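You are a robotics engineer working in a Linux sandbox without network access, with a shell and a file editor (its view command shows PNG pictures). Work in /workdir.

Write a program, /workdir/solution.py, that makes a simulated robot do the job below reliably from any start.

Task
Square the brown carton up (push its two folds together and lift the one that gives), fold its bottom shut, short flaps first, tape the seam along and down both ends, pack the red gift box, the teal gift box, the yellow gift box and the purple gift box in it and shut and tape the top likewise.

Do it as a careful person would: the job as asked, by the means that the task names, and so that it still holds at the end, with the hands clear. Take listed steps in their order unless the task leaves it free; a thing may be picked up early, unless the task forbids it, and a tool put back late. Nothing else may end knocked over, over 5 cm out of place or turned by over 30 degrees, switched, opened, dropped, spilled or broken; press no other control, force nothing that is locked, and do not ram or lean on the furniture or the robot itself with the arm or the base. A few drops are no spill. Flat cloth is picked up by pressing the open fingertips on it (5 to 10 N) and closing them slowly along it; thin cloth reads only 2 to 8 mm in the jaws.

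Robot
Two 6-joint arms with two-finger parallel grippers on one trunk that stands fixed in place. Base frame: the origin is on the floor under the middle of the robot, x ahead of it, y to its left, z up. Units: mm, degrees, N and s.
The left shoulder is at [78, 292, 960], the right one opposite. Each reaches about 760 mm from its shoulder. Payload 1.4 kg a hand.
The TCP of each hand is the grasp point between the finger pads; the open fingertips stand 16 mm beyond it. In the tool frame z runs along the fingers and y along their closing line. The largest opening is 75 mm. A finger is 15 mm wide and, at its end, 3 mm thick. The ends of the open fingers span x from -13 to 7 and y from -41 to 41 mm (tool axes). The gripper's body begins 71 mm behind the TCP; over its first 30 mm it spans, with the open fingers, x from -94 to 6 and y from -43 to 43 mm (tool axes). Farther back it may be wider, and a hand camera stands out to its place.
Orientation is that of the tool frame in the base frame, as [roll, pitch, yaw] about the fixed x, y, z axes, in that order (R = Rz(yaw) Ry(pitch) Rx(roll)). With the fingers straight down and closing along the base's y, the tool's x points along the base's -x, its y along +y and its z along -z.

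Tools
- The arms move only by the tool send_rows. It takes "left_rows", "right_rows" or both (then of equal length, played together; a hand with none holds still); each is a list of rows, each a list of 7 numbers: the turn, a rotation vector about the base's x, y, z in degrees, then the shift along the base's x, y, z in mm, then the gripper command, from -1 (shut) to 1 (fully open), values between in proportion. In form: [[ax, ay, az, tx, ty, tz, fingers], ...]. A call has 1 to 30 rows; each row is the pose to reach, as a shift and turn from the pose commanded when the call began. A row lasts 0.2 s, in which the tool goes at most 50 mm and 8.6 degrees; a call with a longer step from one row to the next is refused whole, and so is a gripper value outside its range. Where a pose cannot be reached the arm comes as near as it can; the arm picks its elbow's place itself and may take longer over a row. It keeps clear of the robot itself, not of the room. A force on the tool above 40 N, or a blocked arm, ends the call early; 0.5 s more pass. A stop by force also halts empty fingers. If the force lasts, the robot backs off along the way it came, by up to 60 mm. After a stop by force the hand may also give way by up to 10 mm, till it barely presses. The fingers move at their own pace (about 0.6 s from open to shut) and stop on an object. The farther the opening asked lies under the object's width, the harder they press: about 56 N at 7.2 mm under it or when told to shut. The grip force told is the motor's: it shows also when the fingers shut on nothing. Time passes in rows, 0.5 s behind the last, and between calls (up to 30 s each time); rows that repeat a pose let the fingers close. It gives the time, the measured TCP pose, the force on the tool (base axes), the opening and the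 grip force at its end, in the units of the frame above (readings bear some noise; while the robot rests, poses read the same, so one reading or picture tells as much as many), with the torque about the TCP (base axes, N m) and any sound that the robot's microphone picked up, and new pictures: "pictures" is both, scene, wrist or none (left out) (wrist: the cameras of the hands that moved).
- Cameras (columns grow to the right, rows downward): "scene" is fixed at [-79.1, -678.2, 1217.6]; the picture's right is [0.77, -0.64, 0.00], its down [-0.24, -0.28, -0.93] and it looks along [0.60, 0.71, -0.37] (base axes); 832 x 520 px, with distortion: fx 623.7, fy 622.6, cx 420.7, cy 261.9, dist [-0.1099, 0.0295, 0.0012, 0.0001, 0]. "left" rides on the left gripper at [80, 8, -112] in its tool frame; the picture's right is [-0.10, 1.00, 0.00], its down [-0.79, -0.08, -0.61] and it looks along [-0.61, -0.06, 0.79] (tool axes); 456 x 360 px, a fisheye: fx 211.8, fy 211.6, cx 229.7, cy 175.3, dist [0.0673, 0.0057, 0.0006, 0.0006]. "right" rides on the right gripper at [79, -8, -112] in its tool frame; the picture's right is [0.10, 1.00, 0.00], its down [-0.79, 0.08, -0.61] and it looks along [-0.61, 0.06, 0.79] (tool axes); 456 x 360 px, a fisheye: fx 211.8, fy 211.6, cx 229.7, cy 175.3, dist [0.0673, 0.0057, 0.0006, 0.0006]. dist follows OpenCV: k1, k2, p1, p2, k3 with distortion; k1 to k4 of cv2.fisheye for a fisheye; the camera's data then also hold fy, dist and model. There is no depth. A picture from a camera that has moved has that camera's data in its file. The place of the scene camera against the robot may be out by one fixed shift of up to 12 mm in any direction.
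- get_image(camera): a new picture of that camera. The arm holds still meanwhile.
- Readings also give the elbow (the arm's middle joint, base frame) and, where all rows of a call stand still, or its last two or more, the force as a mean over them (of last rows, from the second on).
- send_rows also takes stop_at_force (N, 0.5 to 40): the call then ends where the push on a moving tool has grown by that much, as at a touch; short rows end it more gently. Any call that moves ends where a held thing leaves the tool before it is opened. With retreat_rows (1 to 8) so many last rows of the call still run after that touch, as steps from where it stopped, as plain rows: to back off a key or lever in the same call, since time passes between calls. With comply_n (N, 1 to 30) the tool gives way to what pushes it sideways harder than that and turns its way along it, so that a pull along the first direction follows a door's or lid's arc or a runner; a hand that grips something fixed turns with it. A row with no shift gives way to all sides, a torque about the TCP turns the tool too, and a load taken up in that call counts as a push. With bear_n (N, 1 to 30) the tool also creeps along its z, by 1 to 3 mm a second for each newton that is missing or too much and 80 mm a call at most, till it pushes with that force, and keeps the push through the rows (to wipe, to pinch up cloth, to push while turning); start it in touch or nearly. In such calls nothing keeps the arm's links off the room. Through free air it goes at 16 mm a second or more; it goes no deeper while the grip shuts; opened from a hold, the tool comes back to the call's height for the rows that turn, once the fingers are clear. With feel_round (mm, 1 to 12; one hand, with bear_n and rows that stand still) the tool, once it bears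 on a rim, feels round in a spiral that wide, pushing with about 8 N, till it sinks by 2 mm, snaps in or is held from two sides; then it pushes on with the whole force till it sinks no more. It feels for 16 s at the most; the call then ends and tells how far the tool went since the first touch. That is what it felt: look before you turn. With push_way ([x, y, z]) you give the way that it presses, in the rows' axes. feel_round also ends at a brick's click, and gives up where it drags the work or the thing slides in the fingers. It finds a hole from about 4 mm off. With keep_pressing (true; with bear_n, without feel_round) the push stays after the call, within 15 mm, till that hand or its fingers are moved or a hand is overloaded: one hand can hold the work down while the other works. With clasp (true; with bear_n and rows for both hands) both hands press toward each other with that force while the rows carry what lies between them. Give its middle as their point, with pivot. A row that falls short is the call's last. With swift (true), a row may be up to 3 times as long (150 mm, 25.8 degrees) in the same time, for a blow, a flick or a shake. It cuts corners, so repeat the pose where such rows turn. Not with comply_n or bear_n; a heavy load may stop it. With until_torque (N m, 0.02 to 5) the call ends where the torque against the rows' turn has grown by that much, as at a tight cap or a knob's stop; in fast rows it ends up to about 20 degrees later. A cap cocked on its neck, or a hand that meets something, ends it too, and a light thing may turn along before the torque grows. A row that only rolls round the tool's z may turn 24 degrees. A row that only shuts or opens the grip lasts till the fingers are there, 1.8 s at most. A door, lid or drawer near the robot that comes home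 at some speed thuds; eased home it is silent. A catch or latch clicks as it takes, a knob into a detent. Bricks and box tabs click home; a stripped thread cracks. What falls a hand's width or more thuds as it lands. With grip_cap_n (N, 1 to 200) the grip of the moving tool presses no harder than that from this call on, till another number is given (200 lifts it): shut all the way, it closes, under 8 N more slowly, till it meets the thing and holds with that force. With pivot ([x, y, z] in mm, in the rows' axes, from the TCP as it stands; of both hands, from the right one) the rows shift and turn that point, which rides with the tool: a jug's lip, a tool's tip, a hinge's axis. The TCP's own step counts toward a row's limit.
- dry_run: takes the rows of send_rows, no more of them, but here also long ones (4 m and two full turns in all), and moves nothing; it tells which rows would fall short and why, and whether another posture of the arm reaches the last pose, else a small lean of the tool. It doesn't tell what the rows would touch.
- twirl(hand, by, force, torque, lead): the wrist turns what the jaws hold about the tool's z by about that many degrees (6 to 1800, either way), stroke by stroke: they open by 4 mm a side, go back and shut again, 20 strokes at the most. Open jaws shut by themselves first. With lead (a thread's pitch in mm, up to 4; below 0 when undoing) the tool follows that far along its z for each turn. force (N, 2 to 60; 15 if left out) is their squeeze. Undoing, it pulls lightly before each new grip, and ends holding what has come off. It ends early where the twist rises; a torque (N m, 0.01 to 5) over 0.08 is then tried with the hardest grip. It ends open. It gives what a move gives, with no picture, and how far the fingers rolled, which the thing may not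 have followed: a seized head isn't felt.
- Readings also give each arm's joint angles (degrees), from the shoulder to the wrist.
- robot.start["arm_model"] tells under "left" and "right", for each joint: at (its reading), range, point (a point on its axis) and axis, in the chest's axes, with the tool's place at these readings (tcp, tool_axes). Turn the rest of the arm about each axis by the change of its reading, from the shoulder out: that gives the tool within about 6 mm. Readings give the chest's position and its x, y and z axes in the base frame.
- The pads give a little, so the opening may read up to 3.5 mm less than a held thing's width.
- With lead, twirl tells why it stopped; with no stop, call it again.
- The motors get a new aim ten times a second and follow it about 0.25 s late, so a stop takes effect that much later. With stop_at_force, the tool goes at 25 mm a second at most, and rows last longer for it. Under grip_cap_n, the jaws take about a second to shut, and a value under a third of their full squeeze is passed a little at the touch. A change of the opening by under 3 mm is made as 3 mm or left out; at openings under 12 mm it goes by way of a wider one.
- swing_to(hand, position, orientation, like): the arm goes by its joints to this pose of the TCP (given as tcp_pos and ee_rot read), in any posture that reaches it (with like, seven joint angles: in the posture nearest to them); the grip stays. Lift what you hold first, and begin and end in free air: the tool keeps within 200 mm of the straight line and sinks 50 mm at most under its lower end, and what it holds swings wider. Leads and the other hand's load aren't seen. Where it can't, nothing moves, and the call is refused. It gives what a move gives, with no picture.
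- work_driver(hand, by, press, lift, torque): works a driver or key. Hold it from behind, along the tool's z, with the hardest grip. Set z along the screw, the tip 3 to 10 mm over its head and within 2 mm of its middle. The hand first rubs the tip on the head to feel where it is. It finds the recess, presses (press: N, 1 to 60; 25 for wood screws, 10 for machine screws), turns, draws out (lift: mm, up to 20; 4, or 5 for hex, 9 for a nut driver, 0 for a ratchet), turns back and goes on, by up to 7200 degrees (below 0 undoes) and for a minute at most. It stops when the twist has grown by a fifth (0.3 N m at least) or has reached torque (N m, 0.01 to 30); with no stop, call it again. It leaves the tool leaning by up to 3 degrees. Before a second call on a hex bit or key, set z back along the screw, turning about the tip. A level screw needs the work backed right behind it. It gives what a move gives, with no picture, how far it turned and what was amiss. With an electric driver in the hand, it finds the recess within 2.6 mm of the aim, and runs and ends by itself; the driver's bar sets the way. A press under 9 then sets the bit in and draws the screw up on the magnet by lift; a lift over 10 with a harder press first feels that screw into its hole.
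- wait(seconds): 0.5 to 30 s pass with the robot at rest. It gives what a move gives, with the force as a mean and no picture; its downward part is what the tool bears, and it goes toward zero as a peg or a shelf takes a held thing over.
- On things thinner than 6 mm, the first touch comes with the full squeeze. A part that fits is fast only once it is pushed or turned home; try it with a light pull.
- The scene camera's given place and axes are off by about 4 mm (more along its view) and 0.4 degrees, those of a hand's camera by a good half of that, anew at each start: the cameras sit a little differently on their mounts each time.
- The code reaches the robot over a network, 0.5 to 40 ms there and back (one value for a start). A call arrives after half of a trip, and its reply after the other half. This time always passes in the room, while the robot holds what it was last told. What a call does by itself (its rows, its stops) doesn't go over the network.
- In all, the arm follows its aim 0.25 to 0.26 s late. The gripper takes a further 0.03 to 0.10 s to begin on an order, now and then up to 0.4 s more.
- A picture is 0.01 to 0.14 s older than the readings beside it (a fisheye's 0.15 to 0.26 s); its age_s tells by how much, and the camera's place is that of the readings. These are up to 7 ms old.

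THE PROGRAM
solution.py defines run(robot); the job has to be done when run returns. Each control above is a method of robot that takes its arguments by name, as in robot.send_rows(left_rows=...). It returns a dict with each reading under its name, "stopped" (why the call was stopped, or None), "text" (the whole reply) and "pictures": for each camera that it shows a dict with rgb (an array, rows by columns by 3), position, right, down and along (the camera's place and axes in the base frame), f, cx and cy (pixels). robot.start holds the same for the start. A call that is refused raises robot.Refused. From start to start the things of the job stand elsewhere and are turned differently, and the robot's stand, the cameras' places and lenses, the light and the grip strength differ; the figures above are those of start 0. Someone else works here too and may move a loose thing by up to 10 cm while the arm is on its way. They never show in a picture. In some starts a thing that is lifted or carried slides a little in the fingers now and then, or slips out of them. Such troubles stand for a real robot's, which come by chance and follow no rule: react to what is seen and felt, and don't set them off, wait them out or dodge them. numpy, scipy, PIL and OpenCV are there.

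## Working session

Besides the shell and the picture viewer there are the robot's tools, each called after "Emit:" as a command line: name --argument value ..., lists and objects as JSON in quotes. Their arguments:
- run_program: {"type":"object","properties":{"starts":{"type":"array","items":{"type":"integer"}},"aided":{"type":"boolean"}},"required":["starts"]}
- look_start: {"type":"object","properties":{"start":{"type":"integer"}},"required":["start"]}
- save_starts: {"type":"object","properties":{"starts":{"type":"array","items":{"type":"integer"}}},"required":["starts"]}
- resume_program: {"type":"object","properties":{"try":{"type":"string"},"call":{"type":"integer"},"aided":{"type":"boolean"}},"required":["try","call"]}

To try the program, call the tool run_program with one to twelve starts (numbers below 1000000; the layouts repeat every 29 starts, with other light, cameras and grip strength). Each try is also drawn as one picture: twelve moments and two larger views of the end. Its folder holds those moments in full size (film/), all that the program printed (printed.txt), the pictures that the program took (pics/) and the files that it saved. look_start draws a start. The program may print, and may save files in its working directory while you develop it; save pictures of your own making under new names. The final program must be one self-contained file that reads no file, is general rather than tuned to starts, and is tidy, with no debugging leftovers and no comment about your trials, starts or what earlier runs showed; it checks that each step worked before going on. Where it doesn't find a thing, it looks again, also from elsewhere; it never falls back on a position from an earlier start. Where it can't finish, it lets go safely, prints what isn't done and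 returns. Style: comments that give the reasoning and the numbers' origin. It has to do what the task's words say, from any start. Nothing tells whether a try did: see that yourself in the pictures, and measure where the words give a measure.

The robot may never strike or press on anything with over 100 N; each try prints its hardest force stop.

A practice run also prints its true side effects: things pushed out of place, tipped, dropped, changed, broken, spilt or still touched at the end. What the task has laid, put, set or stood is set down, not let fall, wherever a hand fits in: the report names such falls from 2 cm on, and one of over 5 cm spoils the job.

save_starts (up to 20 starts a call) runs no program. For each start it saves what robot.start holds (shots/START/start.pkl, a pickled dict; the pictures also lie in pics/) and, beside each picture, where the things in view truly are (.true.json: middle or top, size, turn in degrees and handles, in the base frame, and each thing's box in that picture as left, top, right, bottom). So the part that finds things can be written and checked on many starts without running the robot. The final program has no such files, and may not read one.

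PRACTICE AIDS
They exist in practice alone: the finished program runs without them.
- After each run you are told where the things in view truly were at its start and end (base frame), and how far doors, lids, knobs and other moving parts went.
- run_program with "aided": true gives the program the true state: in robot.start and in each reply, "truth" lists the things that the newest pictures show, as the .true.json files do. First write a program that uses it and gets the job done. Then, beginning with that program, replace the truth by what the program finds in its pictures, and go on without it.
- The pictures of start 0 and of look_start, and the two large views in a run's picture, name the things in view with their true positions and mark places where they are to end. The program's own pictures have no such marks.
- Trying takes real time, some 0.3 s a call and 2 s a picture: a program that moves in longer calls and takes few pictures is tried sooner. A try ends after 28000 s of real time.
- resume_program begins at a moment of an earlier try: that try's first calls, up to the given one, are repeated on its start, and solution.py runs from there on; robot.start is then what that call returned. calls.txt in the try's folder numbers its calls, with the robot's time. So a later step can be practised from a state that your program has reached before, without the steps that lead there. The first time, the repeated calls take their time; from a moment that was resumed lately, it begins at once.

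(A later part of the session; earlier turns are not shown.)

```bash
cd /workdir; sed -n 400,720p src/f_steps.py
```

```text
            options.append((best.cost[0] + abs(balance) / 15 + first / 8, best.room[0], u, first, frames[0][1].T @ best.R[0]))
        cost, room, u, first, grip = min(options, key=lambda o: o[0])
        note('stand', cost, room, u, first, grip.round(2).tolist())  # DEV
        if room < -3:
            raise Trouble("no way to turn the carton up")

        def way(t):
            p, F = held(t, u, first)
            return Way(p, F @ grip, point=ZERO)

        inside = way(0)._replace(at=around_edge(u, first), opening=46)
        before = inside._replace(at=inside.at - 50 * inside.R[:, 2])
        self.approach(right=before._replace(at=before.at + 15 * Z))
        arms.settle({"right": before})
        arms.go({"right": inside}, pace=10, learn=0.5)
        self.eyes.peek()  # DEV
        self.maybe = [box, goal]
        arms.grip({"right": way(0)}, *ON_FLAP)
        self.eyes.peek()  # DEV
        for start, end in ((0, 30), (30, free), (free, 90)):
            arms.go({"right": [way(t) for t in np.linspace(start, end, 6)[1:]]}, pace=14)
            self.eyes.peek()  # DEV
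        done = way(90)._replace(at=between(way(90).at, flap_frame(goal, 1, u, 0)[0], 0.6), opening=44)
        arms.go({"right": done}, dwell=3)
        arms.relax()
        arms.go({"right": done._replace(at=done.at + 55 * Z)})
        self.box = goal

    def pull_square(self):
        """Pinch both long flaps and pull the corners past square, since the creases spring back."""
        arms, box = self.arms, self.box
        goal = self.berth.but(corner=90)
        widest = 135 if box.corner < 85 else 100  # 135 is as far as the creases go; square already, it is only moved
        state = lambda f, corner: box.but(centre=between(box.centre, goal.centre, f), U=yawed(between(box.yaw, goal.yaw, f))[:, 0], corner=corner)

        def ranking(h, u):
            sign, stops = -SIDE[h], []
            for b, up, opening in ((box, 0, 36), (box, 48, 36), (state(1, widest), 0, 4), (goal, 0, 30), (goal, 45, 30)):
                p, F = flap_frame(b, sign, u, 0)
                stops.append(Stop(p + up * Z, b.axes @ box.axes.T, self.around() + b.blocks((1, LONG, sign)), [b.panel(LONG, sign, 0)], opening))
            return arms[h].rank(stops, lambda G: (G[..., 2] @ box.U) ** 2 * 4 + (70 - abs(u)) / 15, flap_frame(box, sign, u, 0)[1] @ PINCHES, ZERO, want=10)

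        chosen, along = choose_both(**{h: merged({s * u: ranking(h, s * u) for u in (40, 55, 70)}) for h, s in SIDE.items()})

        def ways(b, up=0, opening=None, pull=0):
            frames = {h: flap_frame(b, -SIDE[h], along[h], 0) for h in SIDE}
            line = unit(frames["right"][0] - frames["left"][0])
            return {h: Way(p + up * Z, b.axes @ box.axes.T @ chosen[h], opening, SIDE[h] * pull * line, ZERO) for h, (p, _) in frames.items()}

        self.approach(**ways(box, 48, 40))
        arms.settle(ways(box, 44))
        arms.go(ways(box), pace=10, learn=0.5)
        self.maybe = [box, goal]
        arms.grip(ways(box), *ON_FLAP)
        self.eyes.peek()  # DEV
        corners = np.linspace(box.corner, widest, 9)
        arms.go(together([ways(state(min(k / 4, 1), c), pull=min(k, 3)) for k, c in enumerate(corners)]), pace=12)
        self.eyes.peek()  # DEV
        arms.go(ways(state(1, widest), pull=6))
        arms.wait(10)
        self.eyes.peek()  # DEV
        arms.go(together([ways(state(1, c)) for c in np.linspace(widest, 90, 5)]), pace=15, learn=0.7)
        arms.go(ways(goal))
        self.eyes.peek()  # DEV
        arms.go(ways(goal, opening=30), dwell=3)
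        arms.relax()
        arms.go(ways(goal, 48))
        self.box = goal

    # -------- folding

    def fold_short(self, folds):
        """Push both short flaps in with the fingertips, to {hand: angle}.

        Pushed from both ends at once, the light carton stays where it is. Without a bottom it would
        fold flat between two points, so the left hand is open and holds its wall's direction."""
        arms, box = self.arms, self.box
        opening = {"left": 0 if box.sealed else 66, "right": 0}
        among = {"left": ORIENTATIONS if box.sealed else np.array([frame(box.U * cosd(p) - Z * sind(p), -Z) for p in range(36, 70, 2)]), "right": ORIENTATIONS}
        variants = {"left": [(0, 0)], "right": [(n, tilt) for n in (-12, 0) for tilt in (0, 14, 28)]}  # (n, the hand's first tilt)

        def place(h, variant, share, out):
            """The left hand steepens as its flap dips; the right one, which starts at the end of its reach, rights itself."""
            n, tilt = variants[h][int(variant)]
            hinge, outward, normal = box.flap(SHORT, SIDE[h], share * folds[h])
            T = turn(box.N * max(share * folds[h] - 100, 0) / 2 if h == "left" else box.U * tilt * (1 - share))
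            return hinge + PUSH_AT * outward + out * normal + n * box.N, T, normal

        def ranking(h, variant):
            s, stops = SIDE[h], []
            for share, out in ((0, 36), (0.3, 4), (0.55, 30), (0.7, 4), (1.02, 4)):
                stops.append(Stop(*place(h, variant, share, out)[:2], self.around() + box.blocks((1, SHORT, -1), (1, SHORT, 1)), [box.panel(SHORT, s, share * folds[h])]))
            slant = -Z - s * box.U * (1.1 if h == "left" else 0.3)
            return arms[h].rank(stops, lambda G: angle(G[..., 2], slant) ** 2 / 200 + np.abs(variants[h][variant]).sum() / 8,
                                among[h], opening=opening[h], keep=500, want=14)

        chosen, variant = choose_both(**{h: merged({k: ranking(h, k) for k in range(len(variants[h]))}) for h in SIDE})

        def ways(share, out=4, effort=dict.fromkeys(SIDE, 0)):
            places = {h: place(h, variant[h], share, out) for h in SIDE}
            return {h: Way(p, T @ chosen[h], opening[h], -normal * effort[h] * min(share * 8, 1)) for h, (p, T, normal) in places.items()}

        def reached(h):
            hinge, outward, normal = box.flap(SHORT, SIDE[h], 70)
            return (74 + heading((arms.at(h) - hinge) @ np.array([outward, -normal]).T)) / folds[h]

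        # The aim is never far ahead of the flaps: else the tips would slide down to the hinges.
        self.approach(**ways(0, 36))
        self.maybe = [box.but(flaps=(left, right, 0, 0)) for left in (0, 50) for right in (0, 50)]
        arms.go(ways(0, 24), learn=0.8)
        aim, done, effort = 0, 0, dict.fromkeys(SIDE, CREASE / PUSH_AT)
        while done < 0.975:
            last, aim = aim, min(max(done + 0.18, aim), 1)
            arms.go(together([ways(f, effort=effort) for f in np.linspace(last, aim, 3)]), pace=11, learn=0.6,
                    free={h: place(h, variant[h], aim, 0)[2] for h in SIDE}, slack=22)
            effort = {h: effort[h] + np.clip(0.1 * folds[h] * (aim - reached(h)), -1, 1.5) for h in SIDE}
            done = min(map(reached, SIDE))
            note('short', aim, [reached(h) * folds[h] for h in SIDE], list(effort.values()))  # DEV
            self.eyes.peek()  # DEV
            if max(effort.values()) > 13:
                raise Trouble("a short flap is stuck")
        arms.wait(9)  # a crease keeps more of its bend when it is held
        arms.relax()
        arms.go(together([ways(share, out) for share, out in ((0.8, 4), (0.6, 10), (0.45, 36))]))
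        self.box = box.but(flaps=(*[SPRUNG * folds[h] + 2 for h in SIDE], 0, 0))

    def pinching_end(self, sign):
        """Chooses the left hand's pinch on a long flap's end; returns a function for its ways, and how far it can fold."""
        box, first = self.box, self.box.flaps[SIDES.index((LONG, sign))]
        plate = Block(PLATE.centre, PLATE.axes, 2 * PLATE.half - 30)  # dry_run lets the wrist come nearer to it than to the other arm
        beside = [b for b in self.around() if b is not PLATE] + [plate, box.panel(LONG, -sign, box.flaps[SIDES.index((LONG, -sign))])]
        others = beside + box.blocks((1, LONG, sign))
        place = lambda fold, out: flap_frame(box, sign, END_AT[0] - out, fold, END_AT[1] + 0.45 * out)  # aslant: the camera hangs low over the plate

        def ranking(most):
            moments = (first, 55, 40), (first, 0, 40), (25, 0, 4), (SPRUNG * most, 0, 26), (SPRUNG * most, 45, 26), (most - 12, 0, 4), (most, 0, 4)
            stops = [Stop(*place(fold, out), beside if fold > 55 else others, others, opening) for fold, out, opening in moments]
            return self.arms["left"].rank(stops, lambda G: (G[..., 2, 2] + 0.3) ** 2 * 20 + (FOLDED[0] - most) / 2, END_PINCHES, ZERO, want=12)

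        best = merged({most: ranking(most) for most in FOLDED})
        note('end', sign, best.cost[0], best.room[0], best.variant[0], np.degrees(np.arcsin(-best.R[0][2, 2])))  # DEV
        if best.room[0] < -3:
            raise Trouble("the left hand finds no room at the flap's end")

        def way(fold=first, out=0, opening=None, press=0):
            p, F = place(fold, out)
            return Way(p, F @ best.R[0], opening, -press * Z, ZERO)

        return way, best.variant[0]

    def roll_in(self, sign, way, most, midway=None):
        """Pinch a long flap's left end and roll it in; midway() is called when it keeps the short flaps down.

        A push on the flap would slide the light carton: so the hand bends the crease by turning,
        and presses only down, which keeps the carton from tipping."""
        arms, box, k = self.arms, self.box, SIDES.index((LONG, sign))
        folded = lambda fold: box.but(flaps=(90, 90, *box.flaps[2:k], fold, *box.flaps[k + 1:]))
        arms.settle({"left": way(out=40)})
        arms.go({"left": way()}, pace=10, learn=0.6)
        self.maybe += [box, folded(25)]
        arms.grip({"left": way()}, ON_FLAP[0], 200)
        for folds in (box.flaps[k], 20, LOCKING), np.linspace(LOCKING, most, 5):
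            arms.go({"left": [way(max(fold, box.flaps[k]), press=5) for fold in folds]}, pace=8)
            self.eyes.peek()  # DEV
            if norm(arms.at("left") - arms.way["left"].at) > 20:
                raise Trouble("a long flap is stuck")
            midway = midway and midway()
        arms.wait(9)
        arms.go({"left": [way(fold) for fold in np.linspace(most, SPRUNG * most, 4)]}, pace=10)
        arms.go({"left": way(SPRUNG * most, opening=26)}, dwell=3)
        arms.go({"left": way(SPRUNG * most, out=45)})
        self.box = folded(SPRUNG * most)

    def fold_long(self, sign):
        way, most = self.pinching_end(sign)
        self.travel(right=ASIDE["right"])
        self.approach(left=way(out=55, opening=40))
        self.roll_in(sign, way, most)

    def fold_bottom_short(self):
        """Bent in by 145 degrees, the short flaps spring back to level."""
        self.fold_short({"left": 145, "right": 145})

    def fold_top(self):
        """The gifts stop the left flap just past level, so the right hand holds it down until the far flap is over it."""
        if self.box.flaps[0] < 45 or self.box.flaps[1] < 75:
            self.fold_short({"left": 97, "right": 145})
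        arms, box, (pinch, most) = self.arms, self.box, self.pinching_end(1)
        passing = np.concatenate([arms.body("left", arms.solve("left", pinch(fold))[0], opening) for fold, opening in ((0, 40), (LOCKING, 4))])
        others, swept = self.around() + box.blocks((1, SHORT, -1)), [box.panel(LONG, 1, LOCKING * f) for f in (0.4, 0.7, 1)]

        def place(n, fold, out):
            hinge, outward, normal = box.flap(SHORT, -1, fold)
            return hinge + PUSH_AT * outward + out * normal + n * box.N, normal

        def ranking(n):
            stops = [Stop(place(n, fold, out)[0], blocks=others + swept * (fold > 90), near=[box.panel(SHORT, -1, fold)]) for fold, out in ((55, 30), (55, 4), (99, 4), (99, 45))]
            return arms["right"].rank(stops, lambda G: angle(G[..., 2], -Z) ** 2 / 200, other=passing, want=18)

        best = merged({n: ranking(n) for n in (-24, -12, 0)})
        note('hold', best.cost[0], best.room[0], best.variant[0], (box.axes.T @ best.R[0]).T[[0, 2]].round(2).tolist())  # DEV

        def hold(fold, out=2, effort=0):
            p, normal = place(best.variant[0], fold, out)
            return Way(p, best.R[0], 0, -effort * normal)

        def let_off():
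            arms.relax("right")
            arms.go({"right": [hold(90), hold(90, 90)]})
            arms.travel({"right": ASIDE["right"]}, self.around() + [box.hull(FLAP)])

        self.maybe += [box]
        self.approach(right=hold(box.flaps[0], 30), left=pinch(out=55, opening=40))
        arms.go({"right": hold(box.flaps[0], 18)}, learn=0.8)
        arms.go({"right": [hold(between(box.flaps[0], 94, f), effort=5 * f) for f in (0, 0.3, 0.6, 1)]}, pace=8, learn=0.6, free={"right": Z})
        self.eyes.peek()  # DEV
        if box.local(arms.at("right"))[2] > 12:
            raise Trouble("a short flap is stuck")
        self.roll_in(1, pinch, most, let_off)

    # -------- taping

    def grip_gun(self, grip):
        """Returns the gun's place."""
        arms, way = self.arms, on_gun(self.eyes.places["gun"], grip)
        self.travel(right=way._replace(at=way.at + 75 * Z, opening=52), left=ASIDE["left"])
        way = on_gun(self.eyes.close_look("right", "gun", self.box), grip)
        arms.settle({"right": way._replace(at=way.at + 45 * Z)})
        place = self.eyes.close_look("right", "gun", self.box)
        way, self.home = on_gun(place, grip), self.home or place
        arms.settle({"right": way}, pace=12)
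        arms.grip({"right": way}, *ON_HANDLE)
        return place

    def leave_gun(self, place, grip):
        arms, way = self.arms, on_gun(place, grip)
        arms.held["right"], self.eyes.places["gun"] = NOTHING, place
        self.carried.pop("right", None)
        arms.go({"right": way._replace(at=way.at - 3 * Z)}, pace=4)
        arms.go({"right": way._replace(opening=52)}, dwell=3)
        arms.relax()
        arms.go({"right": way._replace(at=way.at + 70 * Z)})

    def slide_gun(self, goal):
        """Slide and turn the lying gun on its board."""
        arms = self.arms
        path = lambda start: [Place(between(start.foot, goal.foot, f), between(start.yaw, goal.yaw, f)) for f in np.linspace(0, 1, 7)]
        grip = max([gun_grip(lean, -1, -226) for lean in range(0, 33, 8)],
                   key=lambda grip: min(12, *(self.gun_margin(p, grip) for p in path(self.eyes.places["gun"]))))
        arms.go({"right": [on_gun(p, grip)._replace(force=2.5 * Z) for p in path(self.grip_gun(grip))]}, pace=9)
        self.leave_gun(goal, grip)

    def return_gun(self):
        if self.home and "gun" in self.eyes.places:
            self.slide_gun(self.home)

    def gun_margin(self, place, grip=WORKING_GRIP):
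        """How far from its limits the arm is, on the gun and over it."""
        way = on_gun(place, grip)
        return min(self.arms.solve("right", way._replace(at=way.at + z * Z))[1] for z in (0, 75))

    def gun_station(self):
        """Where the gun must lie for the working grip, which the last joint can't turn to as the gun is found."""
        gun = self.home or self.eyes.places["gun"]
        options = [(back, Place(gun.foot - back * yawed(gun.yaw)[:, 0], yaw)) for back in range(0, 141, 20) for yaw in range(10, 81, 3)]
        return min(options, key=lambda o: shortfall(self.gun_margin(o[1]), 9) + o[0] / 20 + o[1].yaw / 10)[1]

    def take_gun(self):
        arms, (p, R) = self.arms, WORKING_GRIP
        if self.gun_margin(self.eyes.places["gun"]) < 3:
            self.slide_gun(self.gun_station())
            self.look()
        place = self.grip_gun(WORKING_GRIP)
        arms.held["right"] = Held(arms.width("right"), np.c_[(GUN_BALLS[:, :3] - p) @ R, GUN_BALLS[:, 3]], (GUN_CENTRE - p) @ R, GUN_WEIGHT)
        self.carried["right"] = "gun", self.eyes.places.pop("gun"), WORKING_GRIP
        way = on_gun(place, WORKING_GRIP)
        arms.go({"right": [way._replace(at=way.at + z * Z) for z in (15, 75)]}, pace=10)

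    def put_gun(self):
        arms, (_, place, grip) = self.arms, self.carried["right"]
        way = on_gun(place, grip)
        self.travel(pace=26, right=way._replace(at=way.at + 75 * Z))
        arms.go({"right": way._replace(at=way.at + 25 * Z)}, learn=0.8)
        arms.go({"right": way._replace(at=way.at + 8 * Z)}, pace=8, learn=0.8)
        arms.go({"right": way}, pace=4)
        self.leave_gun(place, grip)

    def gun(self, u, a, tilt, force=ZERO):
        """The gun with its roller on the seam's line, its handle leaning by `tilt` to the left."""
        U, (grip_at, grip) = self.box.U, WORKING_GRIP
        axes = np.array([U * sind(tilt) - Z * cosd(tilt), Z * sind(tilt) + U * cosd(tilt), -self.box.N]).T
        return Way(self.box.point(u, 0, a), axes @ grip, None, force, -grip_at @ grip)

    def far_lean(self):
        """The gun's tilt on the left wall: under 45 degrees the blade cuts, and too far over the hand meets the robot's plate."""
        room = lambda tilt: clearance(self.arms.body("right", self.arms.solve("right", self.gun(-ON_WALL - 5, -52, tilt))[0]), ROOM)
        return max([tilt for tilt in range(52, 63, 2) if room(tilt) > 0] + [52])

    def follow(self, sign):
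        """The roller on an end wall shows how far the carton has slid."""
        slid = self.box.local(self.arms.at("right"))[0] - sign * ON_WALL
        note('slid', slid)  # DEV
        self.box = self.box.but(centre=self.box.centre + self.box.U * slid)

    def tape_on(self):
        """Roll the gun up the right wall and along the seam; returns the sounds of both."""
        arms, U, gun = self.arms, self.box.U, self.gun

        # The left hand's two fingertips hold the two long flaps down, and the carton against the
        # roller. The steeper the hand, the harder it can press and the better its pads grip.
        def hold(a, opening, force=ZERO, pitch=None):
            return Way(self.box.point(-50, 0, a), frame(U * cosd(pitch or steepest) - Z * sind(pitch or steepest), -U), opening, force)

        steepest = max([p for p in range(40, 86, 3) if all(arms.solve("left", hold(a, 0, pitch=p))[1] > 9 for a in (0, 75))] + [40])
        note('holder', steepest)  # DEV
        self.travel(pace=26, right=gun(ON_WALL + 40, -20, -3))
        self.approach(left=hold(75, 75))
        self.maybe = [self.box, self.box.but(flaps=(90,) * 4)]
        arms.settle({"left": hold(58, 75), "right": gun(ON_WALL + 18, -40, -3)})
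        arms.go({"left": [hold(38, 70, -4 * Z), hold(24, 58, -9 * Z), hold(10, 50, -11 * Z)]}, pace=8, learn=0.5, free={"left": Z}, slack=26)
        pressing, both = hold(6, 50, -17 * Z), {"left": Z, "right": U}
```

```bash
cd /workdir; sed -n 720,990p src/f_steps.py; cat dev/harness.py dev/exp.py dev/build.py
```

```text
        pressing, both = hold(6, 50, -17 * Z), {"left": Z, "right": U}
        arms.go({"left": pressing, "right": gun(ON_WALL, -40, -3, -U)}, pace=6, learn=0.6, free=both, slack=26)
        self.eyes.peek()  # DEV
        self.tied = True
        arms.listen()
        arms.go({"left": pressing._replace(force=pressing.force + 2.5 * U), "right": gun(ON_WALL, -40, -3, -6.5 * U)}, pace=6, learn=0.6, free=both, slack=26)
        arms.go({"right": gun(ON_WALL, -18, -3, 1.5 * Z - 6.5 * U)}, pace=6, learn=0.4, free={"right": U})
        self.eyes.peek()  # DEV
        self.follow(1)
        sounds = [arms.listen()]
        arms.go({"right": [gun(ON_WALL, -2, -3, 1.5 * Z - 6 * U), gun(ON_WALL - 4, ON_TOP + 2, 0, Z - 1.5 * U), gun(ON_WALL - 26, ON_TOP + 3, 0, -U)]}, pace=6)
        arms.go({"right": [gun(ON_WALL - 28, ON_TOP, 0, -U - 7 * Z), gun(70, ON_TOP, 0, -U - 9 * Z)]}, pace=7, learn=0.6, free={"right": Z})
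        arms.go({"right": gun(45, ON_TOP, 0, -U - 9 * Z)}, pace=7, learn=0.6, free={"right": Z})
        self.eyes.peek()  # DEV

        # The tape holds the flaps now. The left hand makes way, and presses beside the seam.
        lean = self.far_lean()
        along = [(5, ON_TOP, 12), (-35, ON_TOP, 26), (-65, ON_TOP, 40), (-90, ON_TOP, lean - 4)]
        down = [(-ON_WALL - 10, 0, lean), (-ON_WALL, -48, lean), (-ON_WALL - 8, -48, 28), (-ON_WALL - 25, -45, 40), (-ON_WALL - 40, -30, 45)]
        passing = np.concatenate([arms.body("right", arms.solve("right", gun(*w))[0]) for w in along + down])
        best = merged({u: arms["left"].rank([Stop(self.box.point(u, 58, a), blocks=self.around(), near=[self.box.hull()]) for a in (6, 45)],
                               lambda G: (angle(G[..., 2], -Z) - 40) ** 2 / 300, other=passing, want=22, keep=1200) for u in (-78, -40, 0)})
        note('press', best.cost[0], best.room[0], best.variant[0], (self.box.axes.T @ best.R[0]).T[[0, 2]].round(2).tolist())  # DEV
        press = lambda a, force=ZERO: Way(self.box.point(best.variant[0], 58, a), best.R[0], 0, force)
        arms.relax("left")
        arms.go({"left": [pressing._replace(at=arms.at("left"), force=ZERO), hold(60, 50)]})
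        self.travel(left=press(50))
        arms.go({"left": press(20)}, learn=0.8)
        arms.go({"left": [press(6, -2 * Z), press(6, -15 * Z)]}, pace=9)
        self.eyes.peek()  # DEV
        for w in along:
            arms.go({"right": gun(*w, -U - 7 * Z)}, pace=8, learn=0.6, free={"right": Z}, slack=22)
        return sounds + [arms.listen()]

    def tape_off(self):
        """Roll down the left wall; returns the sounds of that."""
        arms, U, gun, pressing, lean = self.arms, self.box.U, self.gun, self.arms.way["left"], self.far_lean()
        arms.nudge["right"] = arms.nudge["right"] + Z * (arms.way["right"].at - arms.at("right"))[2]  # the roller is known to be on the top
        arms.go({"right": [gun(-105, ON_TOP, lean, -U - 5 * Z), gun(-ON_WALL, ON_TOP - 6, lean, -U - Z), gun(-ON_WALL - 10, -10, lean, -Z)]}, pace=6)
        self.eyes.peek()  # DEV
        arms.go({"right": gun(-ON_WALL, -12, lean, 2.5 * U - Z)}, pace=6, learn=0.6, free={"right": U})  # higher, it would roll back over the corner
        self.follow(-1)
        arms.listen()
        arms.go({"left": pressing._replace(force=pressing.force - 2.5 * U), "right": gun(-ON_WALL, -14, lean, 6 * U - Z)}, pace=6, learn=0.5, free={"left": Z, "right": U}, slack=26)
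        self.eyes.peek()  # DEV
        for a in (-32, -50):
            arms.go({"right": gun(-ON_WALL, a, lean, 6 * U - Z)}, pace=6, learn=0.5, free={"right": U})
            self.eyes.peek()  # DEV
        return [arms.listen()]

    def cut(self):
        """At the foot of the left wall, the gun is raised till its blade cuts the tape."""
        arms, gun, left = self.arms, self.gun, self.arms.way["left"]._replace(force=ZERO)
        for out, a, tilt, push in ((3, -50, 36, 4), (8, -50, 24, 3), (8, -62, 24, 3), (14, -66, 12, 2)):
            arms.go({"right": gun(-ON_WALL - out, a, tilt, push * self.box.U)}, pace=9)
            if "snap" in arms.listen():
                break
        else:
            raise Trouble("the tape isn't cut")
        self.tied = False
        arms.relax()
        arms.go({"left": [left, left._replace(at=left.at + 14 * Z)], "right": [gun(-ON_WALL - 25, -45, 40), gun(-ON_WALL - 40, -30, 45)]})
        self.box = self.box.but(flaps=(90,) * 4)
        self.travel(pace=26, left=ASIDE["left"], right=gun(ON_WALL, 80, 0))

    def tape(self):
        """Tape that is laid rips off the roll: the seam counts as taped if each stretch was heard, and no spot is seen bare."""
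        self.take_gun()
        sounds = self.tape_on() + self.tape_off()
        self.cut()
        self.put_gun()
        self.look()
        note('sounds', [s.count('rip') for s in sounds])  # DEV
        if all("rip" in heard for heard in sounds) and min(self.box.flaps) > 75 and not self.eyes.bare_spots(self.box):
            self.strips += 1

    # -------- turning over

    def clasp(self, state, stages):
        """The shut fingertips clasp the carton by its end walls and take it through the stages.

        state(t) gives the point between the fingertips, the hands' turn, and the carton."""
        arms, first, last = self.arms, stages[0], stages[-1]

        def ranking(h):
            s, stops = SIDE[h], []
            for t, out in ((first, 30), *((t, 3) for t in stages), (last, 30)):
                axle, T, carton = state(t)
                stops.append(Stop(axle + s * carton.U * (113.5 + out), T, self.around() + carton.blocks()))
            return arms[h].rank(stops, lambda G: (angle(G[..., 2], -s * self.box.U) - 45) ** 2 / 100, want=12)

        chosen, _ = choose_both(**{h: ranking(h) for h in SIDE})

        def ways(t, out=3, push=4.5, up=0):
            axle, T, carton = state(t)
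            return {h: Way(axle + s * carton.U * (113.5 + out) + up * Z, T @ chosen[h], 0, -s * carton.U * push) for h, s in SIDE.items()}

        self.approach(**ways(first, 40, 0, 15))
        arms.settle(ways(first, 20, 0))
        arms.go(ways(first, push=1), pace=5, learn=0.5, free={h: self.box.U for h in SIDE})
        arms.go(ways(first), pace=4, dwell=2)
        self.eyes.peek()  # DEV
        for a, b in zip(stages, stages[1:]):
            arms.go(together([ways(t) for t in np.linspace(a, b, 6)[1:]]), pace=9)
            self.eyes.peek()  # DEV
        arms.relax()
        arms.go(together([ways(last, push=0), ways(last, 30, 0)]), pace=8)

    def move_back(self):
        box = self.box

        def state(f):
            spin = yawed(f * (self.berth.yaw - box.yaw))
            carton = box.but(centre=between(box.centre, self.berth.centre, f), U=spin @ box.U)
            return carton.point(0, 0, -30), spin, carton

        self.moves += 1
        self.clasp(state, (0, 0.5, 1))
        self.box = state(1)[2]

    def tip_over(self):
        """Lay the carton on its far wall, so that its open end faces the robot.

        It is clasped nearer to the robot than its weight: then the weight turns it the same way as
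        the hands do. Past `turned` it pivots on its far edge."""
        box, yaw, turned = self.box, -76.0, 55
        ahead = yawed(yaw)[:, 1]
        goal = Carton.lying(*(self.spot(227 + 30, 180, yaw, (455, -150)) + 37 * ahead[:2]), yaw, sealed=True)
        half, tall = 78.5, HALF_HEIGHT[LONG] + FLAP

        def state(t):
            f = ease(t / turned)
            spin = yawed(f * (yaw - box.yaw))
            U = spin @ box.U
            edge = between(box.centre + half * box.N - tall * Z, goal.centre + tall * goal.A - half * Z, f)
            axes = turn(-U * t) @ spin @ box.axes
            centre = edge + axes @ [0, -half, tall] + Z * np.interp(t, (0, 15, turned - 8, turned + 12, 90), (0, 8, 12, 0, -3))
            return centre + axes @ [0, -40, 13], turn(-U * min(t, turned)) @ spin, box.but(centre=centre, U=U, A=axes[:, 2])

        self.maybe = [box, goal, Carton.standing(*goal.centre[:2], yaw, sealed=True)]
        self.clasp(state, (0, 28, turned, 90))
        self.box = goal

    # -------- packing

    def beside(self, name):
        """Everything but this gift."""
        return ROOM + self.eyes.blocks(name) + self.box.blocks()

    def pick(self, h, name, grip):
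        arms, eyes = self.arms, self.eyes
        self.travel(**{h: on_gift(gift_pose(eyes.places[name], 70), grip, 75), OTHER[h]: ASIDE[OTHER[h]]})
        arms.settle({h: on_gift(gift_pose(eyes.close_look(h, name, self.box), 42), grip)})
        gift = eyes.close_look(h, name, self.box)
        arms.settle({h: on_gift(gift_pose(gift), grip)}, pace=12)
        arms.grip({h: on_gift(gift_pose(gift), grip)}, *ON_GIFT)
        arms.held[h] = Held(arms.width(h), np.c_[(GIFT_BALLS[:, :3] - GIFT_GRIP * Z) @ grip, GIFT_BALLS[:, 3]])
        self.carried[h] = name, eyes.places.pop(name), grip
        arms.go({h: [on_gift(gift_pose(gift, up), grip) for up in (12, OVER_GIFTS)]})

    def release(self, h, way, opening):
        """Aimed a little low, the gift is sure to stand when the jaws open."""
        arms = self.arms
        arms.go({h: way._replace(at=way.at - 3 * Z)}, pace=5)
        arms.held[h] = NOTHING
        del self.carried[h]
        arms.go({h: arms.way[h]._replace(opening=opening)}, dwell=3)

    def set_down(self, h, goal, grip):
        arms, name = self.arms, self.carried[h][0]
        self.travel(pace=30, **{h: on_gift(gift_pose(goal, OVER_GIFTS), grip)})
        arms.go({h: on_gift(gift_pose(goal, 18), grip)}, learn=0.85)
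        self.release(h, on_gift(gift_pose(goal), grip), 75)
        self.eyes.places[name] = goal
        arms.go({h: on_gift(gift_pose(goal, 60), grip)})

    def hand_over(self, name, hands, leans):
        """The best way for one of these hands to stand a gift where the right hand can take it at one of the leans.

        Returns (cost, hand, the gift's place, its new place, grip)."""
        arms, eyes, gift, blocks = self.arms, self.eyes, self.eyes.places[name], self.beside(name)
        x, y = (v.ravel() for v in np.meshgrid(np.arange(eyes.edge + 36, 620, 14.0), np.arange(-380, 220, 14.0)))
        feet, board = np.c_[x, y, np.full_like(x, TABLE)], eyes.boards["gift"]
        on_board = np.abs((feet - board.centre) @ board.axes)[:, :2].max(1) < board.half[0] - 30
        feet[on_board, 2] = ON_BOARD
        room = clearance(dots(feet + 5 * Z)[:, None], [b for b in eyes.blocks(name) if b is not board] + [self.box.hull()])
        feet = feet[(room > 52) & (on_board | (clearance(dots(feet + 5 * Z)[:, None], [board]) > 44))]
        turns = lambda lean: yawed(np.arange(0, 360, 15)) @ DOWN @ about(1, -lean)

        def costs(h, lean):
            """For each foot and each turn of the hand."""
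            (q, low), (_, high) = (arms[h].inverse(feet[:, None] + (GIFT_GRIP + up) * Z, turns(lean)) for up in (0, OVER_GIFTS))
            cost = shortfall(np.minimum(low, high), 14) / 4
            near = cost < 40
            cost[near] += shortfall(clearance(arms[h].body(q[near], 75)[:, TIPS:], blocks), 14) / 4
            return cost + 1000 * ~near

        # The gift is square, so the second hand may take it a quarter turn or more from the first.
        then = np.tile(np.min([costs("right", lean) for lean in leans], 0).reshape(-1, 4, 6).min(1), 4) + norm(feet - gift.foot)[:, None] / 100
        options = [(np.inf,)]
        # A gift on its side is taken aslant by one of its ends, and comes upright as the hand leans the other way.
        for h, end in product(hands, (0, 180) if gift.tipped else (0,)):
            start = gift._replace(yaw=gift.yaw + end)
            grips = gift_grips(arms[h], [gift_pose(start, up) for up in (0, OVER_GIFTS)], blocks, leans=ASLANT if gift.tipped else LEANS[::2])
            for lean, k in zip(*np.unique(grips.variant, return_index=True)):
                if grips.cost[k] < 60:
                    total = grips.cost[k] + costs(h, lean) + then
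                    i, j = np.unravel_index(total.argmin(), total.shape)
                    options.append((total[i, j], h, start, Place(feet[i], heading(turns(lean)[j] @ grips.R[k][0])), grips.R[k]))
        best = min(options, key=lambda o: o[0])
        note('transfer', *best[:2], *[g.foot for g in best[3:4]], *[angle(g[:, 2], -Z) for g in best[4:]])  # DEV
        return best

    def pack(self, name):
        """Only the right hand reaches into the carton. A gift that it can't take as it must hold it there is first stood elsewhere."""
        arms, gift, slot = self.arms, self.eyes.places[name], SLOTS[len(self.filled)]
        path = slot_path(self.box, slot)
        packed = [Block(self.box.point(u, n, -54), self.box.axes, GIFT) for u, n, _ in self.filled.values()]
        into = gift_grips(arms["right"], path, self.beside(name) + packed, 66)
        pick = gift_grips(arms["right"], [gift_pose(gift, up) for up in (0, OVER_GIFTS)], self.beside(name))
        total = into.cost[:, None] - into.cost[0] + pick.cost + 1e6 * (gift.tipped + (into.variant[:, None] != pick.variant))
        i, j = np.unravel_index(total.argmin(), total.shape)
        note('pack', name, into.cost[0], into.variant[0], total[i, j], into.variant[i], into.room[i], pick.room[j])  # DEV
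        if total[i, j] > 12:
            cost, *move = self.hand_over(name, SIDE, into.variant[:1])
            if min(cost, total[i, j]) > 35:  # then the left hand brings it just into the right hand's reach
                cost, *move = min((cost, *move), self.hand_over(name, ["left"], (24, 36, 48)), key=lambda o: o[0])
            if min(cost, total[i, j]) > 90:
                raise Trouble(f"the {name} gift box can't be brought to the carton")
            if cost + 12 < total[i, j]:
                h, self.eyes.places[name], goal, grip = move
                self.pick(h, name, grip)
                return self.set_down(h, goal, grip)
        grip = into.R[i]
        self.pick("right", name, pick.R[j])
        ways = [on_gift(pose, grip) for pose in path]
        self.approach(pace=30, right=ways[0])
        arms.settle({"right": ways[0]})
        self.eyes.peek("right")  # DEV
        arms.go({"right": ways[1:3]}, learn=0.85)
        arms.go({"right": ways[3]}, pace=10, learn=0.6)
        self.eyes.peek("right")  # DEV
        arms.go({"right": ways[4]._replace(at=ways[4].at + 6 * Z)}, pace=10, learn=0.6)
        self.release("right", ways[4], 66)
        self.filled[name] = slot
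        arms.go({"right": [ways[3], ways[1]]})
        self.eyes.peek("right")  # DEV
        if not self.eyes.sees_inside("right", name, self.box):
            del self.filled[name]
            self.eyes.places[name] = Place(np.array([*self.box.centre[:2], TABLE]), 0)
            self.eyes.missing.add(name)


def run(robot):
    job, tries = Job(robot), Counter()
    try:
        job.box = job.eyes.survey()
        while steps := job.to_do():
            what, how = steps[0]
            tries[what] += 1
            if tries[what] > TRIES:
                raise Trouble(f"{TRIES} tries to {what} have failed")
            print(what)
            job.attempt(how)
        print("Done.")
    except (Trouble, robot.Refused) as trouble:
        print("Giving up:", trouble)
        if job.box:
            job.give_up()
        print("Not done:", "; ".join(what for what, _ in job.to_do()) if job.box else "the whole job")
# ================================================================ DEV HARNESS
import pickle,sys
np.set_printoptions(precision=1,suppress=True,linewidth=220)
_out=None; CALL=[0]; JOB=[None]
I=lambda v:'('+','.join(str(int(round(x))) for x in v)+')'
def _f(a):
    if isinstance(a,(float,np.floating)): return f'{a:.1f}'
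    if isinstance(a,(tuple,list)) and not hasattr(a,'_fields'): return '['+' '.join(x if isinstance(x,str) else f'{x:.2f}'.rstrip('0').rstrip('.') if isinstance(x,float) else _f(x) for x in a)+']'
    return str(a)
def note(*a):
    global _out
    if _out is None: _out=open('say.txt','w')
    print(*map(_f,a),file=_out,flush=True)
TRUTH={}; LAST=[]
def _truth(r):
    for t in r.get('truth',[]): TRUTH[t['name']]=dict(t,call=CALL[0])
def lagtxt(s,h):
    (p,R),(q,S)=TOLD[h].forward(s.sent[h]),TOLD[h].forward(s.reading(h)); a=norm(rotvec(R@S.T))
    return f' L{norm(p-q):.0f}/{a:.0f}' if a>11 or norm(p-q)>60 else ''
def _log(s):
    CALL[0]+=1; r=s.reply; b=JOB[0].box if JOB[0] else None; _truth(r)
    if not hasattr(s,'_last'): s._last={}
    out=[]
    for h in SIDE:
        w=s.way[h]
        if s._last.get(h) is w and norm(s._last[h+'p']-s.at(h))<2: continue
        s._last[h]=w; s._last[h+'p']=s.at(h); L=(lambda v:v@b.axes) if b else (lambda v:v)
        out.append(f"{h[0]}{I(b.local(s.at(h)) if b else s.at(h))} e{I(L(s.at(h)-w.at))} F{I(L(s.push(h)))} o{s.width(h):.0f}"+lagtxt(s,h))
    note(CALL[0],f"{r['clock']:.0f}s",*out,r['stopped'] or '',r.get('heard',''))
Arms.log=_log
def state(r):
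    T={t['name']:t for t in r.get('truth',[])}; out=[]
    for n,t in T.items():
        if 'now' in t and (abs(t['now'])>1.5) and not any(k in n for k in('back wall','left wall')): out.append(''.join(w[0] for w in n.split()[2:]).upper()+f"={t['now']:.0f}")
    if 'brown carton left wall' in T and 'brown carton right wall' in T:
        a,b=[np.array(T[f'brown carton {s} wall']['centre']) for s in('left','right')]; out.append(I((a+b)/2)+f'y{heading(b-a):.0f}')
    if 'brown carton' in T: out.append(f"t{T['brown carton']['tilt']}")
    b=JOB[0].box if JOB[0] else None
    for n,t in T.items():
        if 'gift box' in n and b is not None and abs(b.local(np.array(t['centre']))[:2]/[115,80]).max()<1: out.append(n[0]+I(b.local(np.array(t['centre'])))+f"{wrap(t['yaw']-b.yaw,90):.0f}/{t['tilt']:.0f}")
    note('     ',*sorted(out))
class Spy:
    "counts calls and notes the truth"
    def __init__(s,r): s.r=r; s.start=r.start; s.Refused=r.Refused; _truth(r.start)
    def __getattr__(s,k): return getattr(s.r,k)
    def get_image(s,camera): r=s.r.get_image(camera=camera); CALL[0]+=1; _truth(r); s.last=r; return r
PEEK=[False]
def _peek(s,*cams):
    if FAKE or not PEEK[0]: return
    for c in cams or ('scene',): r=s.robot.get_image(camera=c)
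    state(r)
Eyes.peek=_peek
def taken(e,name,picture,joints):
    if FAKE or not SAVE[0]: return
    pickle.dump((name,picture,joints,(lambda b:b[b[:,2]<ALOFT])(np.vstack([e.arms.body(h) for h in SIDE]))+[0,0,0,3],dict(TRUTH),enc(JOB[0].box),enc({k:v for k,v in e.__dict__.items() if k not in('robot','arms','cameras','views')})),open(f'take{CALL[0]}.pkl','wb'))
SAVE=[True]
def seen(e,best,views):
    b=best[1]; draw(f'look{CALL[0]}.png',3,1.2,things=[e.carton_thing(b,(0,)*8)] if b else None); T={n[13:]:t for n,t in TRUTH.items() if n.startswith('brown carton') and t['call']>CALL[0]-3}
    note('LOOK',round(100*best[0]),b and np.array(b.pose()),b and ('up' if b.upright else 'lying'))
    if b and 'left wall' in T and 'right wall' in T:
        p,q=[np.array(T[f'{k} wall']['centre']) for k in('left','right')]; note('   err',b.centre-(p+q)/2,wrap(b.yaw-heading(q-p),180),'corner',T['right wall']['now'],*[''.join(w[0] for w in n.split()).upper()+f"={t['now']:.0f}" for n,t in T.items() if 'flap' in n and abs(t['now'])>1.5])
def enc(v):
    if isinstance(v,Arm): return ('@arm',v.hand)
    if hasattr(v,'_fields'): return ('@',type(v).__name__,[enc(x) for x in v])
    if type(v) is tuple: return ('@t',[enc(x) for x in v])
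    if isinstance(v,dict): return {k:enc(x) for k,x in v.items()}
    if isinstance(v,list): return [enc(x) for x in v]
    if type(v).__module__==enc.__module__ and hasattr(v,'__dict__'): return ('@',type(v).__name__,enc(v.__dict__))
    return v
def dec(v,arms=None):
    if isinstance(v,tuple) and v and isinstance(v[0],str) and v[0]=='@t': return tuple(dec(x,arms) for x in v[1])
    if isinstance(v,tuple) and v and isinstance(v[0],str) and v[0]=='@arm': return arms[v[1]]
    if isinstance(v,tuple) and v and isinstance(v[0],str) and v[0]=='@':
        c=globals()[v[1]]
        if isinstance(v[2],list): return c(*[dec(x,arms) for x in v[2]])
        o=c.__new__(c); o.__dict__.update(dec(v[2],arms))
        if c is Block: o.__init__(o.centre,o.axes,2*o.half)
        return o
    if isinstance(v,dict): return {k:dec(x,arms) for k,x in v.items()}
    if isinstance(v,list): return [dec(x,arms) for x in v]
    return v
def _key(r): return np.array([r['clock'],*r['right_tcp_pos'],*r['left_tcp_pos']])
def keep(job,tag=''):
    if FAKE: return
    job.arms.wait(.5); note('=== KEPT',tag,'at call',CALL[0])
    a={k:v for k,v in job.arms.__dict__.items() if k not in('robot','reply','_last','model')}; e={k:v for k,v in job.eyes.__dict__.items() if k not in('robot','arms','views')}
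    j={k:v for k,v in job.__dict__.items() if k not in('arms','eyes')}; m={h:(job.arms[h].offset.value,job.arms[h].mounting.value) for h in SIDE}
    for f in ('/workdir/dev/st/'+'_'.join(map(str,_key(job.arms.reply))),'state.pkl'): pickle.dump((enc(a),enc(e),enc(j),CALL[0],TRUTH,m),open(f,'wb'))
def load_state(job,f):
    a,e,j,CALL[0],T,m=pickle.load(open(f,'rb')); job.arms.__dict__.update(dec(a)); job.eyes.__dict__.update(dec(e,job.arms)); job.__dict__.update(dec(j)); TRUTH.update(T); JOB[0]=job
    for h in SIDE: job.arms[h].offset.value[:],job.arms[h].mounting.value[:]=m[h]
def begin(robot):
    "a Job, at the start or at a kept moment"
    spy=Spy(robot)
    if robot.start['clock']<1: JOB[0]=Job(spy); return JOB[0]
    spy.start=dict(robot.start,pictures=pickle.load(open('/workdir/shots/0/start.pkl','rb'))['pictures']); job=Job(spy)
    me=_key(job.arms.reply); d,f=min((abs(np.array(f.split('_'),float)-me).max(),f) for f in os.listdir('/workdir/dev/st'))
    assert d<2,'no state'
    load_state(job,'/workdir/dev/st/'+f); return job
FAKE=False
def why(arm,stops,R,point,opening,cost):
    note('why',arm.hand,float(cost),R.T[[0,2]].round(2).tolist())
    for k,s in enumerate(stops):
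        q,m=arm.inverse(s.at-s.turn@R@point,s.turn@R); b=arm.body(q,opening); c=[clearance(b[TIPS:],[x]) for x in s.blocks]+[60]
        note('  ',k,I(s.at),I(q),f'm{m:.0f}',f'c{min(c):.0f}@{np.argmin(c)}',f'n{clearance(b[FINGERS:],s.near):.0f}')
WHY=[False]

def draw(name='/workdir/dev/z.png',cols=4,k=1,V=None,things=None):
    if FAKE: return
    V,things,edges=V or LAST[0],things or LAST[1],LAST[2]; ims=[]
    for v in V:
        im=cv2.resize(np.clip(v.image*165*(.6+.4*v.usable[...,None]),0,255).astype(np.uint8),None,fx=k,fy=k,interpolation=cv2.INTER_CUBIC)
        for t in things:
            b=t.blocks(); i,l,_,_=outline(v,b,[x for u in things if u is not t for x in u.blocks()])
            if len(i):
                for u in v.project(placed(b,i,l)): cv2.circle(im,tuple(((u+.5)*k-.5).round().astype(int)),1,(255,0,255),-1)
        for e in edges:
            if e.view is v:
                for u in e.found: cv2.circle(im,tuple(((u+.5)*k-.5).round().astype(int)),1,(0,255,0),-1)
        ims.append(cv2.resize(im,(int(456*k),int(360*k)),interpolation=cv2.INTER_AREA))
    while len(ims)%cols: ims.append(ims[0]*0)
    cv2.imwrite(name.replace('.png','.jpg') if name[0]!='/' else name,np.vstack([np.hstack(ims[j:j+cols]) for j in range(0,len(ims),cols)])[...,::-1])
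def top_view(V,z=TABLE,s=2.,what=None):
    x,y=np.meshgrid(np.arange(950,200,-s),np.arange(480,-800,-s),indexing='ij'); P=np.stack([x,y,0*x+z],-1); A=[]
    for v in V:
        uv=v.project(P); im=sample(v.image if what is None else v.colour(what),uv).reshape(x.shape+(-1,)); im[sample(v.usable,uv)<.5]=np.nan; A.append(im)
    return np.nan_to_num(np.nanmedian(A,0))

def flat_truth(T):
    C={n[13:]:np.array(t['centre'],float) for n,t in T.items() if n.startswith('brown carton ') and 'centre' in t and 'inside' not in n}
    f=Carton.lying(0,0,0,FLAT).panels(); key={'left':(SHORT,-1),'right':(SHORT,1),'back':(LONG,1),'front':(LONG,-1)}
    A=[];B=[]
    for n,c in C.items():
        w=n.split(); A.append(f[(0 if w[1]=='wall' else 1 if w[1]=='bottom' else -1,*key[w[0]])].centre); B.append(c)
    A,B=np.array(A),np.array(B); return least_squares(lambda p:((A@yawed(p[2]).T+[p[0],p[1],0])-B)[:,:2].ravel(),[450,-100,-80]).x
def report(eyes,views,flat,things):
    for h in SIDE: note(h,eyes.arms[h].offset.value,eyes.arms[h].mounting.value,eyes.cameras[h].error.value)
    note('scene',eyes.cameras['scene'].error.value,'edge',eyes.edge,'strays',[int(norm(v.stray.value*[7,7,7,1,1,1])) for v in views])
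    note('fits',int(100*flat.fit),{n:int(100*t.fit) for n,t in things.items()},'card',things['card'].pose.value)
    if 'brown carton' in TRUTH:
        out=['flat',flat.pose.value-flat_truth(TRUTH)]
        for n,t in things.items():
            T=TRUTH.get({'gun':'red tape gun','gift':'gift board','tape':'tape board'}.get(n,n+' gift box'))
            if T: p=T['centre']+(n=='gun')*yawed(T['yaw'])@[36.5,7.5,0]; out+=[n,np.r_[t.pose.value[:2]-p[:2],wrap(t.pose.value[2]-T['yaw'],90)]]
        note(*out)


SHORTS={'open the':'open','stand it on its end':'stand','square':'square','move it':'back',"fold the bottom's s":'short',"fold the bottom's f":'long',"fold the bottom's n":'long2','tape the b':'tape','tip':'tip','stand it on its b':'up',
 'pack the r':'pack0','pack the t':'pack1','pack the y':'pack2','pack the p':'pack3',"fold the top's s":'top',"fold the top's f":'topfar',"fold the top's n":'toplong','tape the t':'tape2','put the':'home'}
def plan(job,catch=False):
    def survey(): job.box=job.eyes.survey()
    if job.box is None: yield 'survey',survey
    tries=Counter()
    while steps:=job.to_do():
        what,how=steps[0]; n=next(v for k,v in SHORTS.items() if what.startswith(k)); 
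        if n=='open' and job.box.corner>4.5: n='open2'
        tries[n]+=1
        def f():
            if tries[n]>(5 if catch else 3): raise Trouble('too many tries')
            if catch: return job.attempt(how)
            job.maybe=[]; how(); job.look()
        yield n,f


def missed(h,d,slack):
    if FAKE: return
    f=sys._getframe(2)
    if f.f_code.co_name=='settle': f=f.f_back
    open('miss.txt','a').write(f"{f.f_code.co_name}+{f.f_lineno-f.f_code.co_firstlineno} {h} {slack} {d:.1f}\n")
STOP={'top':'tape2'}
def run(robot):
    job=begin(robot); PEEK[0]=True; SAVE[0]=True; first=None
    try:
        for n,f in plan(job,True):
            first=first or n; note('==',n); f(); keep(job,n)
            if n==STOP.get(first): break
        else: note('DONE')
    except Trouble as t: note('GIVE UP',t); job.eyes.peek('scene','right','left')
"build.py [final|dev] : concatenates src/*.py (and dev/harness.py + dev/exp.py) into solution.py"
import sys,glob,re
mode=sys.argv[1] if len(sys.argv)>1 else 'dev'
src='\n\n'.join(open(f).read() for f in sorted(glob.glob('/workdir/src/[a-z]_*.py')))
if mode=='final':
    src='\n'.join(l for l in src.split('\n') if not l.rstrip().endswith('# DEV'))
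    open('/workdir/solution.py','w').write(src)
else:
    open('/workdir/dev/lib.py','w').write("import os\nos.environ['OMP_NUM_THREADS']=os.environ['OPENBLAS_NUM_THREADS']='1'\n"+src+'\n\n'+open('/workdir/dev/harness.py').read())
    open('/workdir/solution.py','w').write(open('/workdir/dev/lib.py').read()+'\n\n'+open('/workdir/dev/exp.py').read())
```

```bash
cd /workdir; ls runs | tail -14; cat dev/l.sh dev/g.sh dev/s.sh; grep -n "KEPT" runs/090_start148/say.txt | head -5; sed -n '/== open2/,/KEPT open2/p' runs/090_start148/say.txt | head -50 | cut -c1-200
```

```text
088_start0
089_start116
090_start145
090_start146
090_start148
090_start151
090_start156
090_start157
090_start160
090_start162
090_start163
090_start167
090_start169
090_start172
#!/bin/sh
# l.sh RUN START step : the log of the first occurrence of a step, compact
awk -v s="== $3" '$0==s{n++} n==1&&/KEPT/{exit} n==1' /workdir/runs/$1_start$2/say.txt | grep -v "^search\|locate\|^check\|^travel\|^choose\|^LOOK\|err " | sed 's/ [prty](-\?[0-9]*,-\?[0-9]*,-[0-9]*)-\?[0-9]\+\/[0-9]*//g; s/ [LR][BT]F=[89][0-9]//g;s/ RW=\(9[0-2]\|8[89]\)//; s/ o0//g; s/ t90//' | awk '/^     /{printf " | %s", $0; next} {printf "\n%s", $0}' | sed 's/  */ /g' | cut -c1-${4:-170}
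#!/bin/sh
# g.sh RUN START from-pattern [lines] [width]
sed -n "/$3/,\$p" /workdir/runs/$1_start$2/say.txt | grep -v "^search\|locate\|^check\|^travel\|^grip\|^choose\|err " | sed 's/ [prty](-\?[0-9]*,-\?[0-9]*,-[0-9]*)-\?[0-9]\+\/[0-9]*//g; s/ [LR]BF=[89][0-9]//g;s/ [BF]BF=90//g; s/ t90//; s/ RW=\(9[0-2]\|8[89]\)//; s/ o0//g' | awk '/^     /{printf " | %s", $0; next} {printf "\n%s", $0}' | sed 's/  */ /g' | cut -c1-${5:-150} | head -${4:-40}
#!/bin/sh
# s.sh RUN : one line a start
for d in /workdir/runs/$1_*; do echo "${d##*start}: $(awk '/^== /{s=$2} /^TROUBLE/{printf "[%s: %s] ", s, substr($0,9,42)} /^DONE|^GIVE/{printf "%s", $0}' $d/say.txt)"; done
64:=== KEPT survey at call 41
137:=== KEPT open at call 79
257:=== KEPT open2 at call 140
279:=== KEPT stand at call 152
301:=== KEPT stand at call 164
== open2
lie 0.0 0.0 [ 476.3 -126.  -100.6]
choose left 8.2 -0.5 [[0.43 0.84 -0.33] [0.43 -0.51 -0.74]]
widest 123
travel {'right': (583, 20), 'left': (570, 12)}
80 163s l(-57,37,94) e(-1,4,-1) F(1,-2,-2) o0 r(199,44,11) e(0,1,-2) F(-1,0,0) o75  
sight [ 0.2  1.7 -0. ] [-1.8 -2.3  0.8] 87 143
83 164s l(-57,16,94) e(-2,3,-2) F(0,-1,-1) o0 r(201,25,12) e(2,2,-1) F(-1,-1,0) o75  
84 165s l(-55,14,95) e(0,1,0) F(0,-1,-1) o0 r(199,23,13) e(0,-1,0) F(0,0,0) o75  
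85 167s l(-55,-12,100) e(0,-1,-1) F(0,0,0) o0 r(199,-8,13) e(0,1,0) F(-1,-1,0) o75  
86 169s l(-54,-11,92) e(1,0,3) F(0,-2,-1) o0 r(200,-18,15) e(1,-1,2) F(-1,-3,0) o75  
87 171s l(-53,-11,71) e(2,0,2) F(1,-2,-1) o0  
88 176s l(-50,-11,66) e(5,6,0) F(1,-12,-4) o0 L73/12  
ledge 5.8
89 178s r(183,-18,10) e(11,-1,-3) F(-3,-4,-1) o75  
90 181s r(150,51,12) e(1,-5,-1) F(-1,3,0) o75  
91 186s r(-42,108,16) e(-2,4,3) F(-2,-1,0) o75  
92 195s  
      (484,-90,809)y-101 RW=120 t0
94 200s r(126,90,15) e(-7,13,2) F(-1,-5,-1) o75  
95 204s l(-58,129,103) e(-3,-5,0) F(-1,1,1) o0 r(173,125,22) e(-4,-4,-1) F(1,2,0) o75  
travel {'left': (460, 28), 'right': (557, 20)}
96 210s l(-332,175,242) e(0,-1,-3) F(1,0,0) o75 r(2,171,181) e(0,-4,-2) F(1,3,0) o75  
search brown [ 459.3 -119.7  -91.6] 2.6
  locate brown [ 471.1 -127.7  -95.1   71.    -3.8    0.     0.7    0. ] 9 28
search brown [ 501.3 -119.7  -91.6] 1.9
  locate brown [ 504.7 -120.4  -90.1    2.1    0.     0.     0.     0. ] 7 20
search brown [ 473.3 -119.7  -91.6] 1.7
  locate brown [ 459.5 -127.1  -97.3    6.5    0.     0.     0.     0. ] 8 25
search brown [ 494.3 -147.7 -109.6] 2.4
  locate brown [ 502.5 -144.8 -105.1   19.7    2.1    0.     0.7   -0.5] 7 26
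search brown [ 494.3 -154.7 -100.6] 1.5
  locate brown [ 508.  -136.9  -97.5   37.9    1.6    0.    -3.     0. ] 12 40
search brown [ 508.3 -133.7  -97.6] 2.5
  locate brown [ 517.2 -136.3  -98.7   64.2    0.1    0.    -0.6    0. ] 10 29
search brown [ 400.3  -26.7 -122.6] 5.9
  locate brown [ 397.8  -19.7 -119.3   73.6    0.    -5.3    2.1   -3.4] 21 69
search brown [ 350.3 -106.7  -98.6] 6.6
  locate brown [ 353.6 -114.2  -97.5    2.1    0.     0.     0.     0. ] 14 49
search brown [ 470.3   13.3 -188.6] 5.9
  locate brown [ 482.7   28.8 -188.8    3.5    0.     0.     0.     0. ] 25 78
search brown [ 460.3    3.3 -188.6] 5.4
  locate brown [ 474.8   18.  -189.4   13.9    2.2   -1.     0.     1.1] 18 53
search brown [ 430.3  -56.7 -176.6] 8.3
  locate brown [ 429.8  -71.2 -180.4   46.6    0.    -1.2    0.    -5.3] 25 83
search brown [ 400.3   -6.7 -116.6] 6.1
  locate brown [ 398.8  -17.7 -119.1   73.     1.1   -5.6    0.6   -0.3] 21 70
LOOK 21 [ 397.8  -19.7 -119.3   73.6    0.    -5.3    2.1   -3.4] lying
   err [ 59.5  41.4 -56.1] -24.0 corner 76.6 RBF=-3
travel {'left': (76, 46), 'right': (80, 54)}
```

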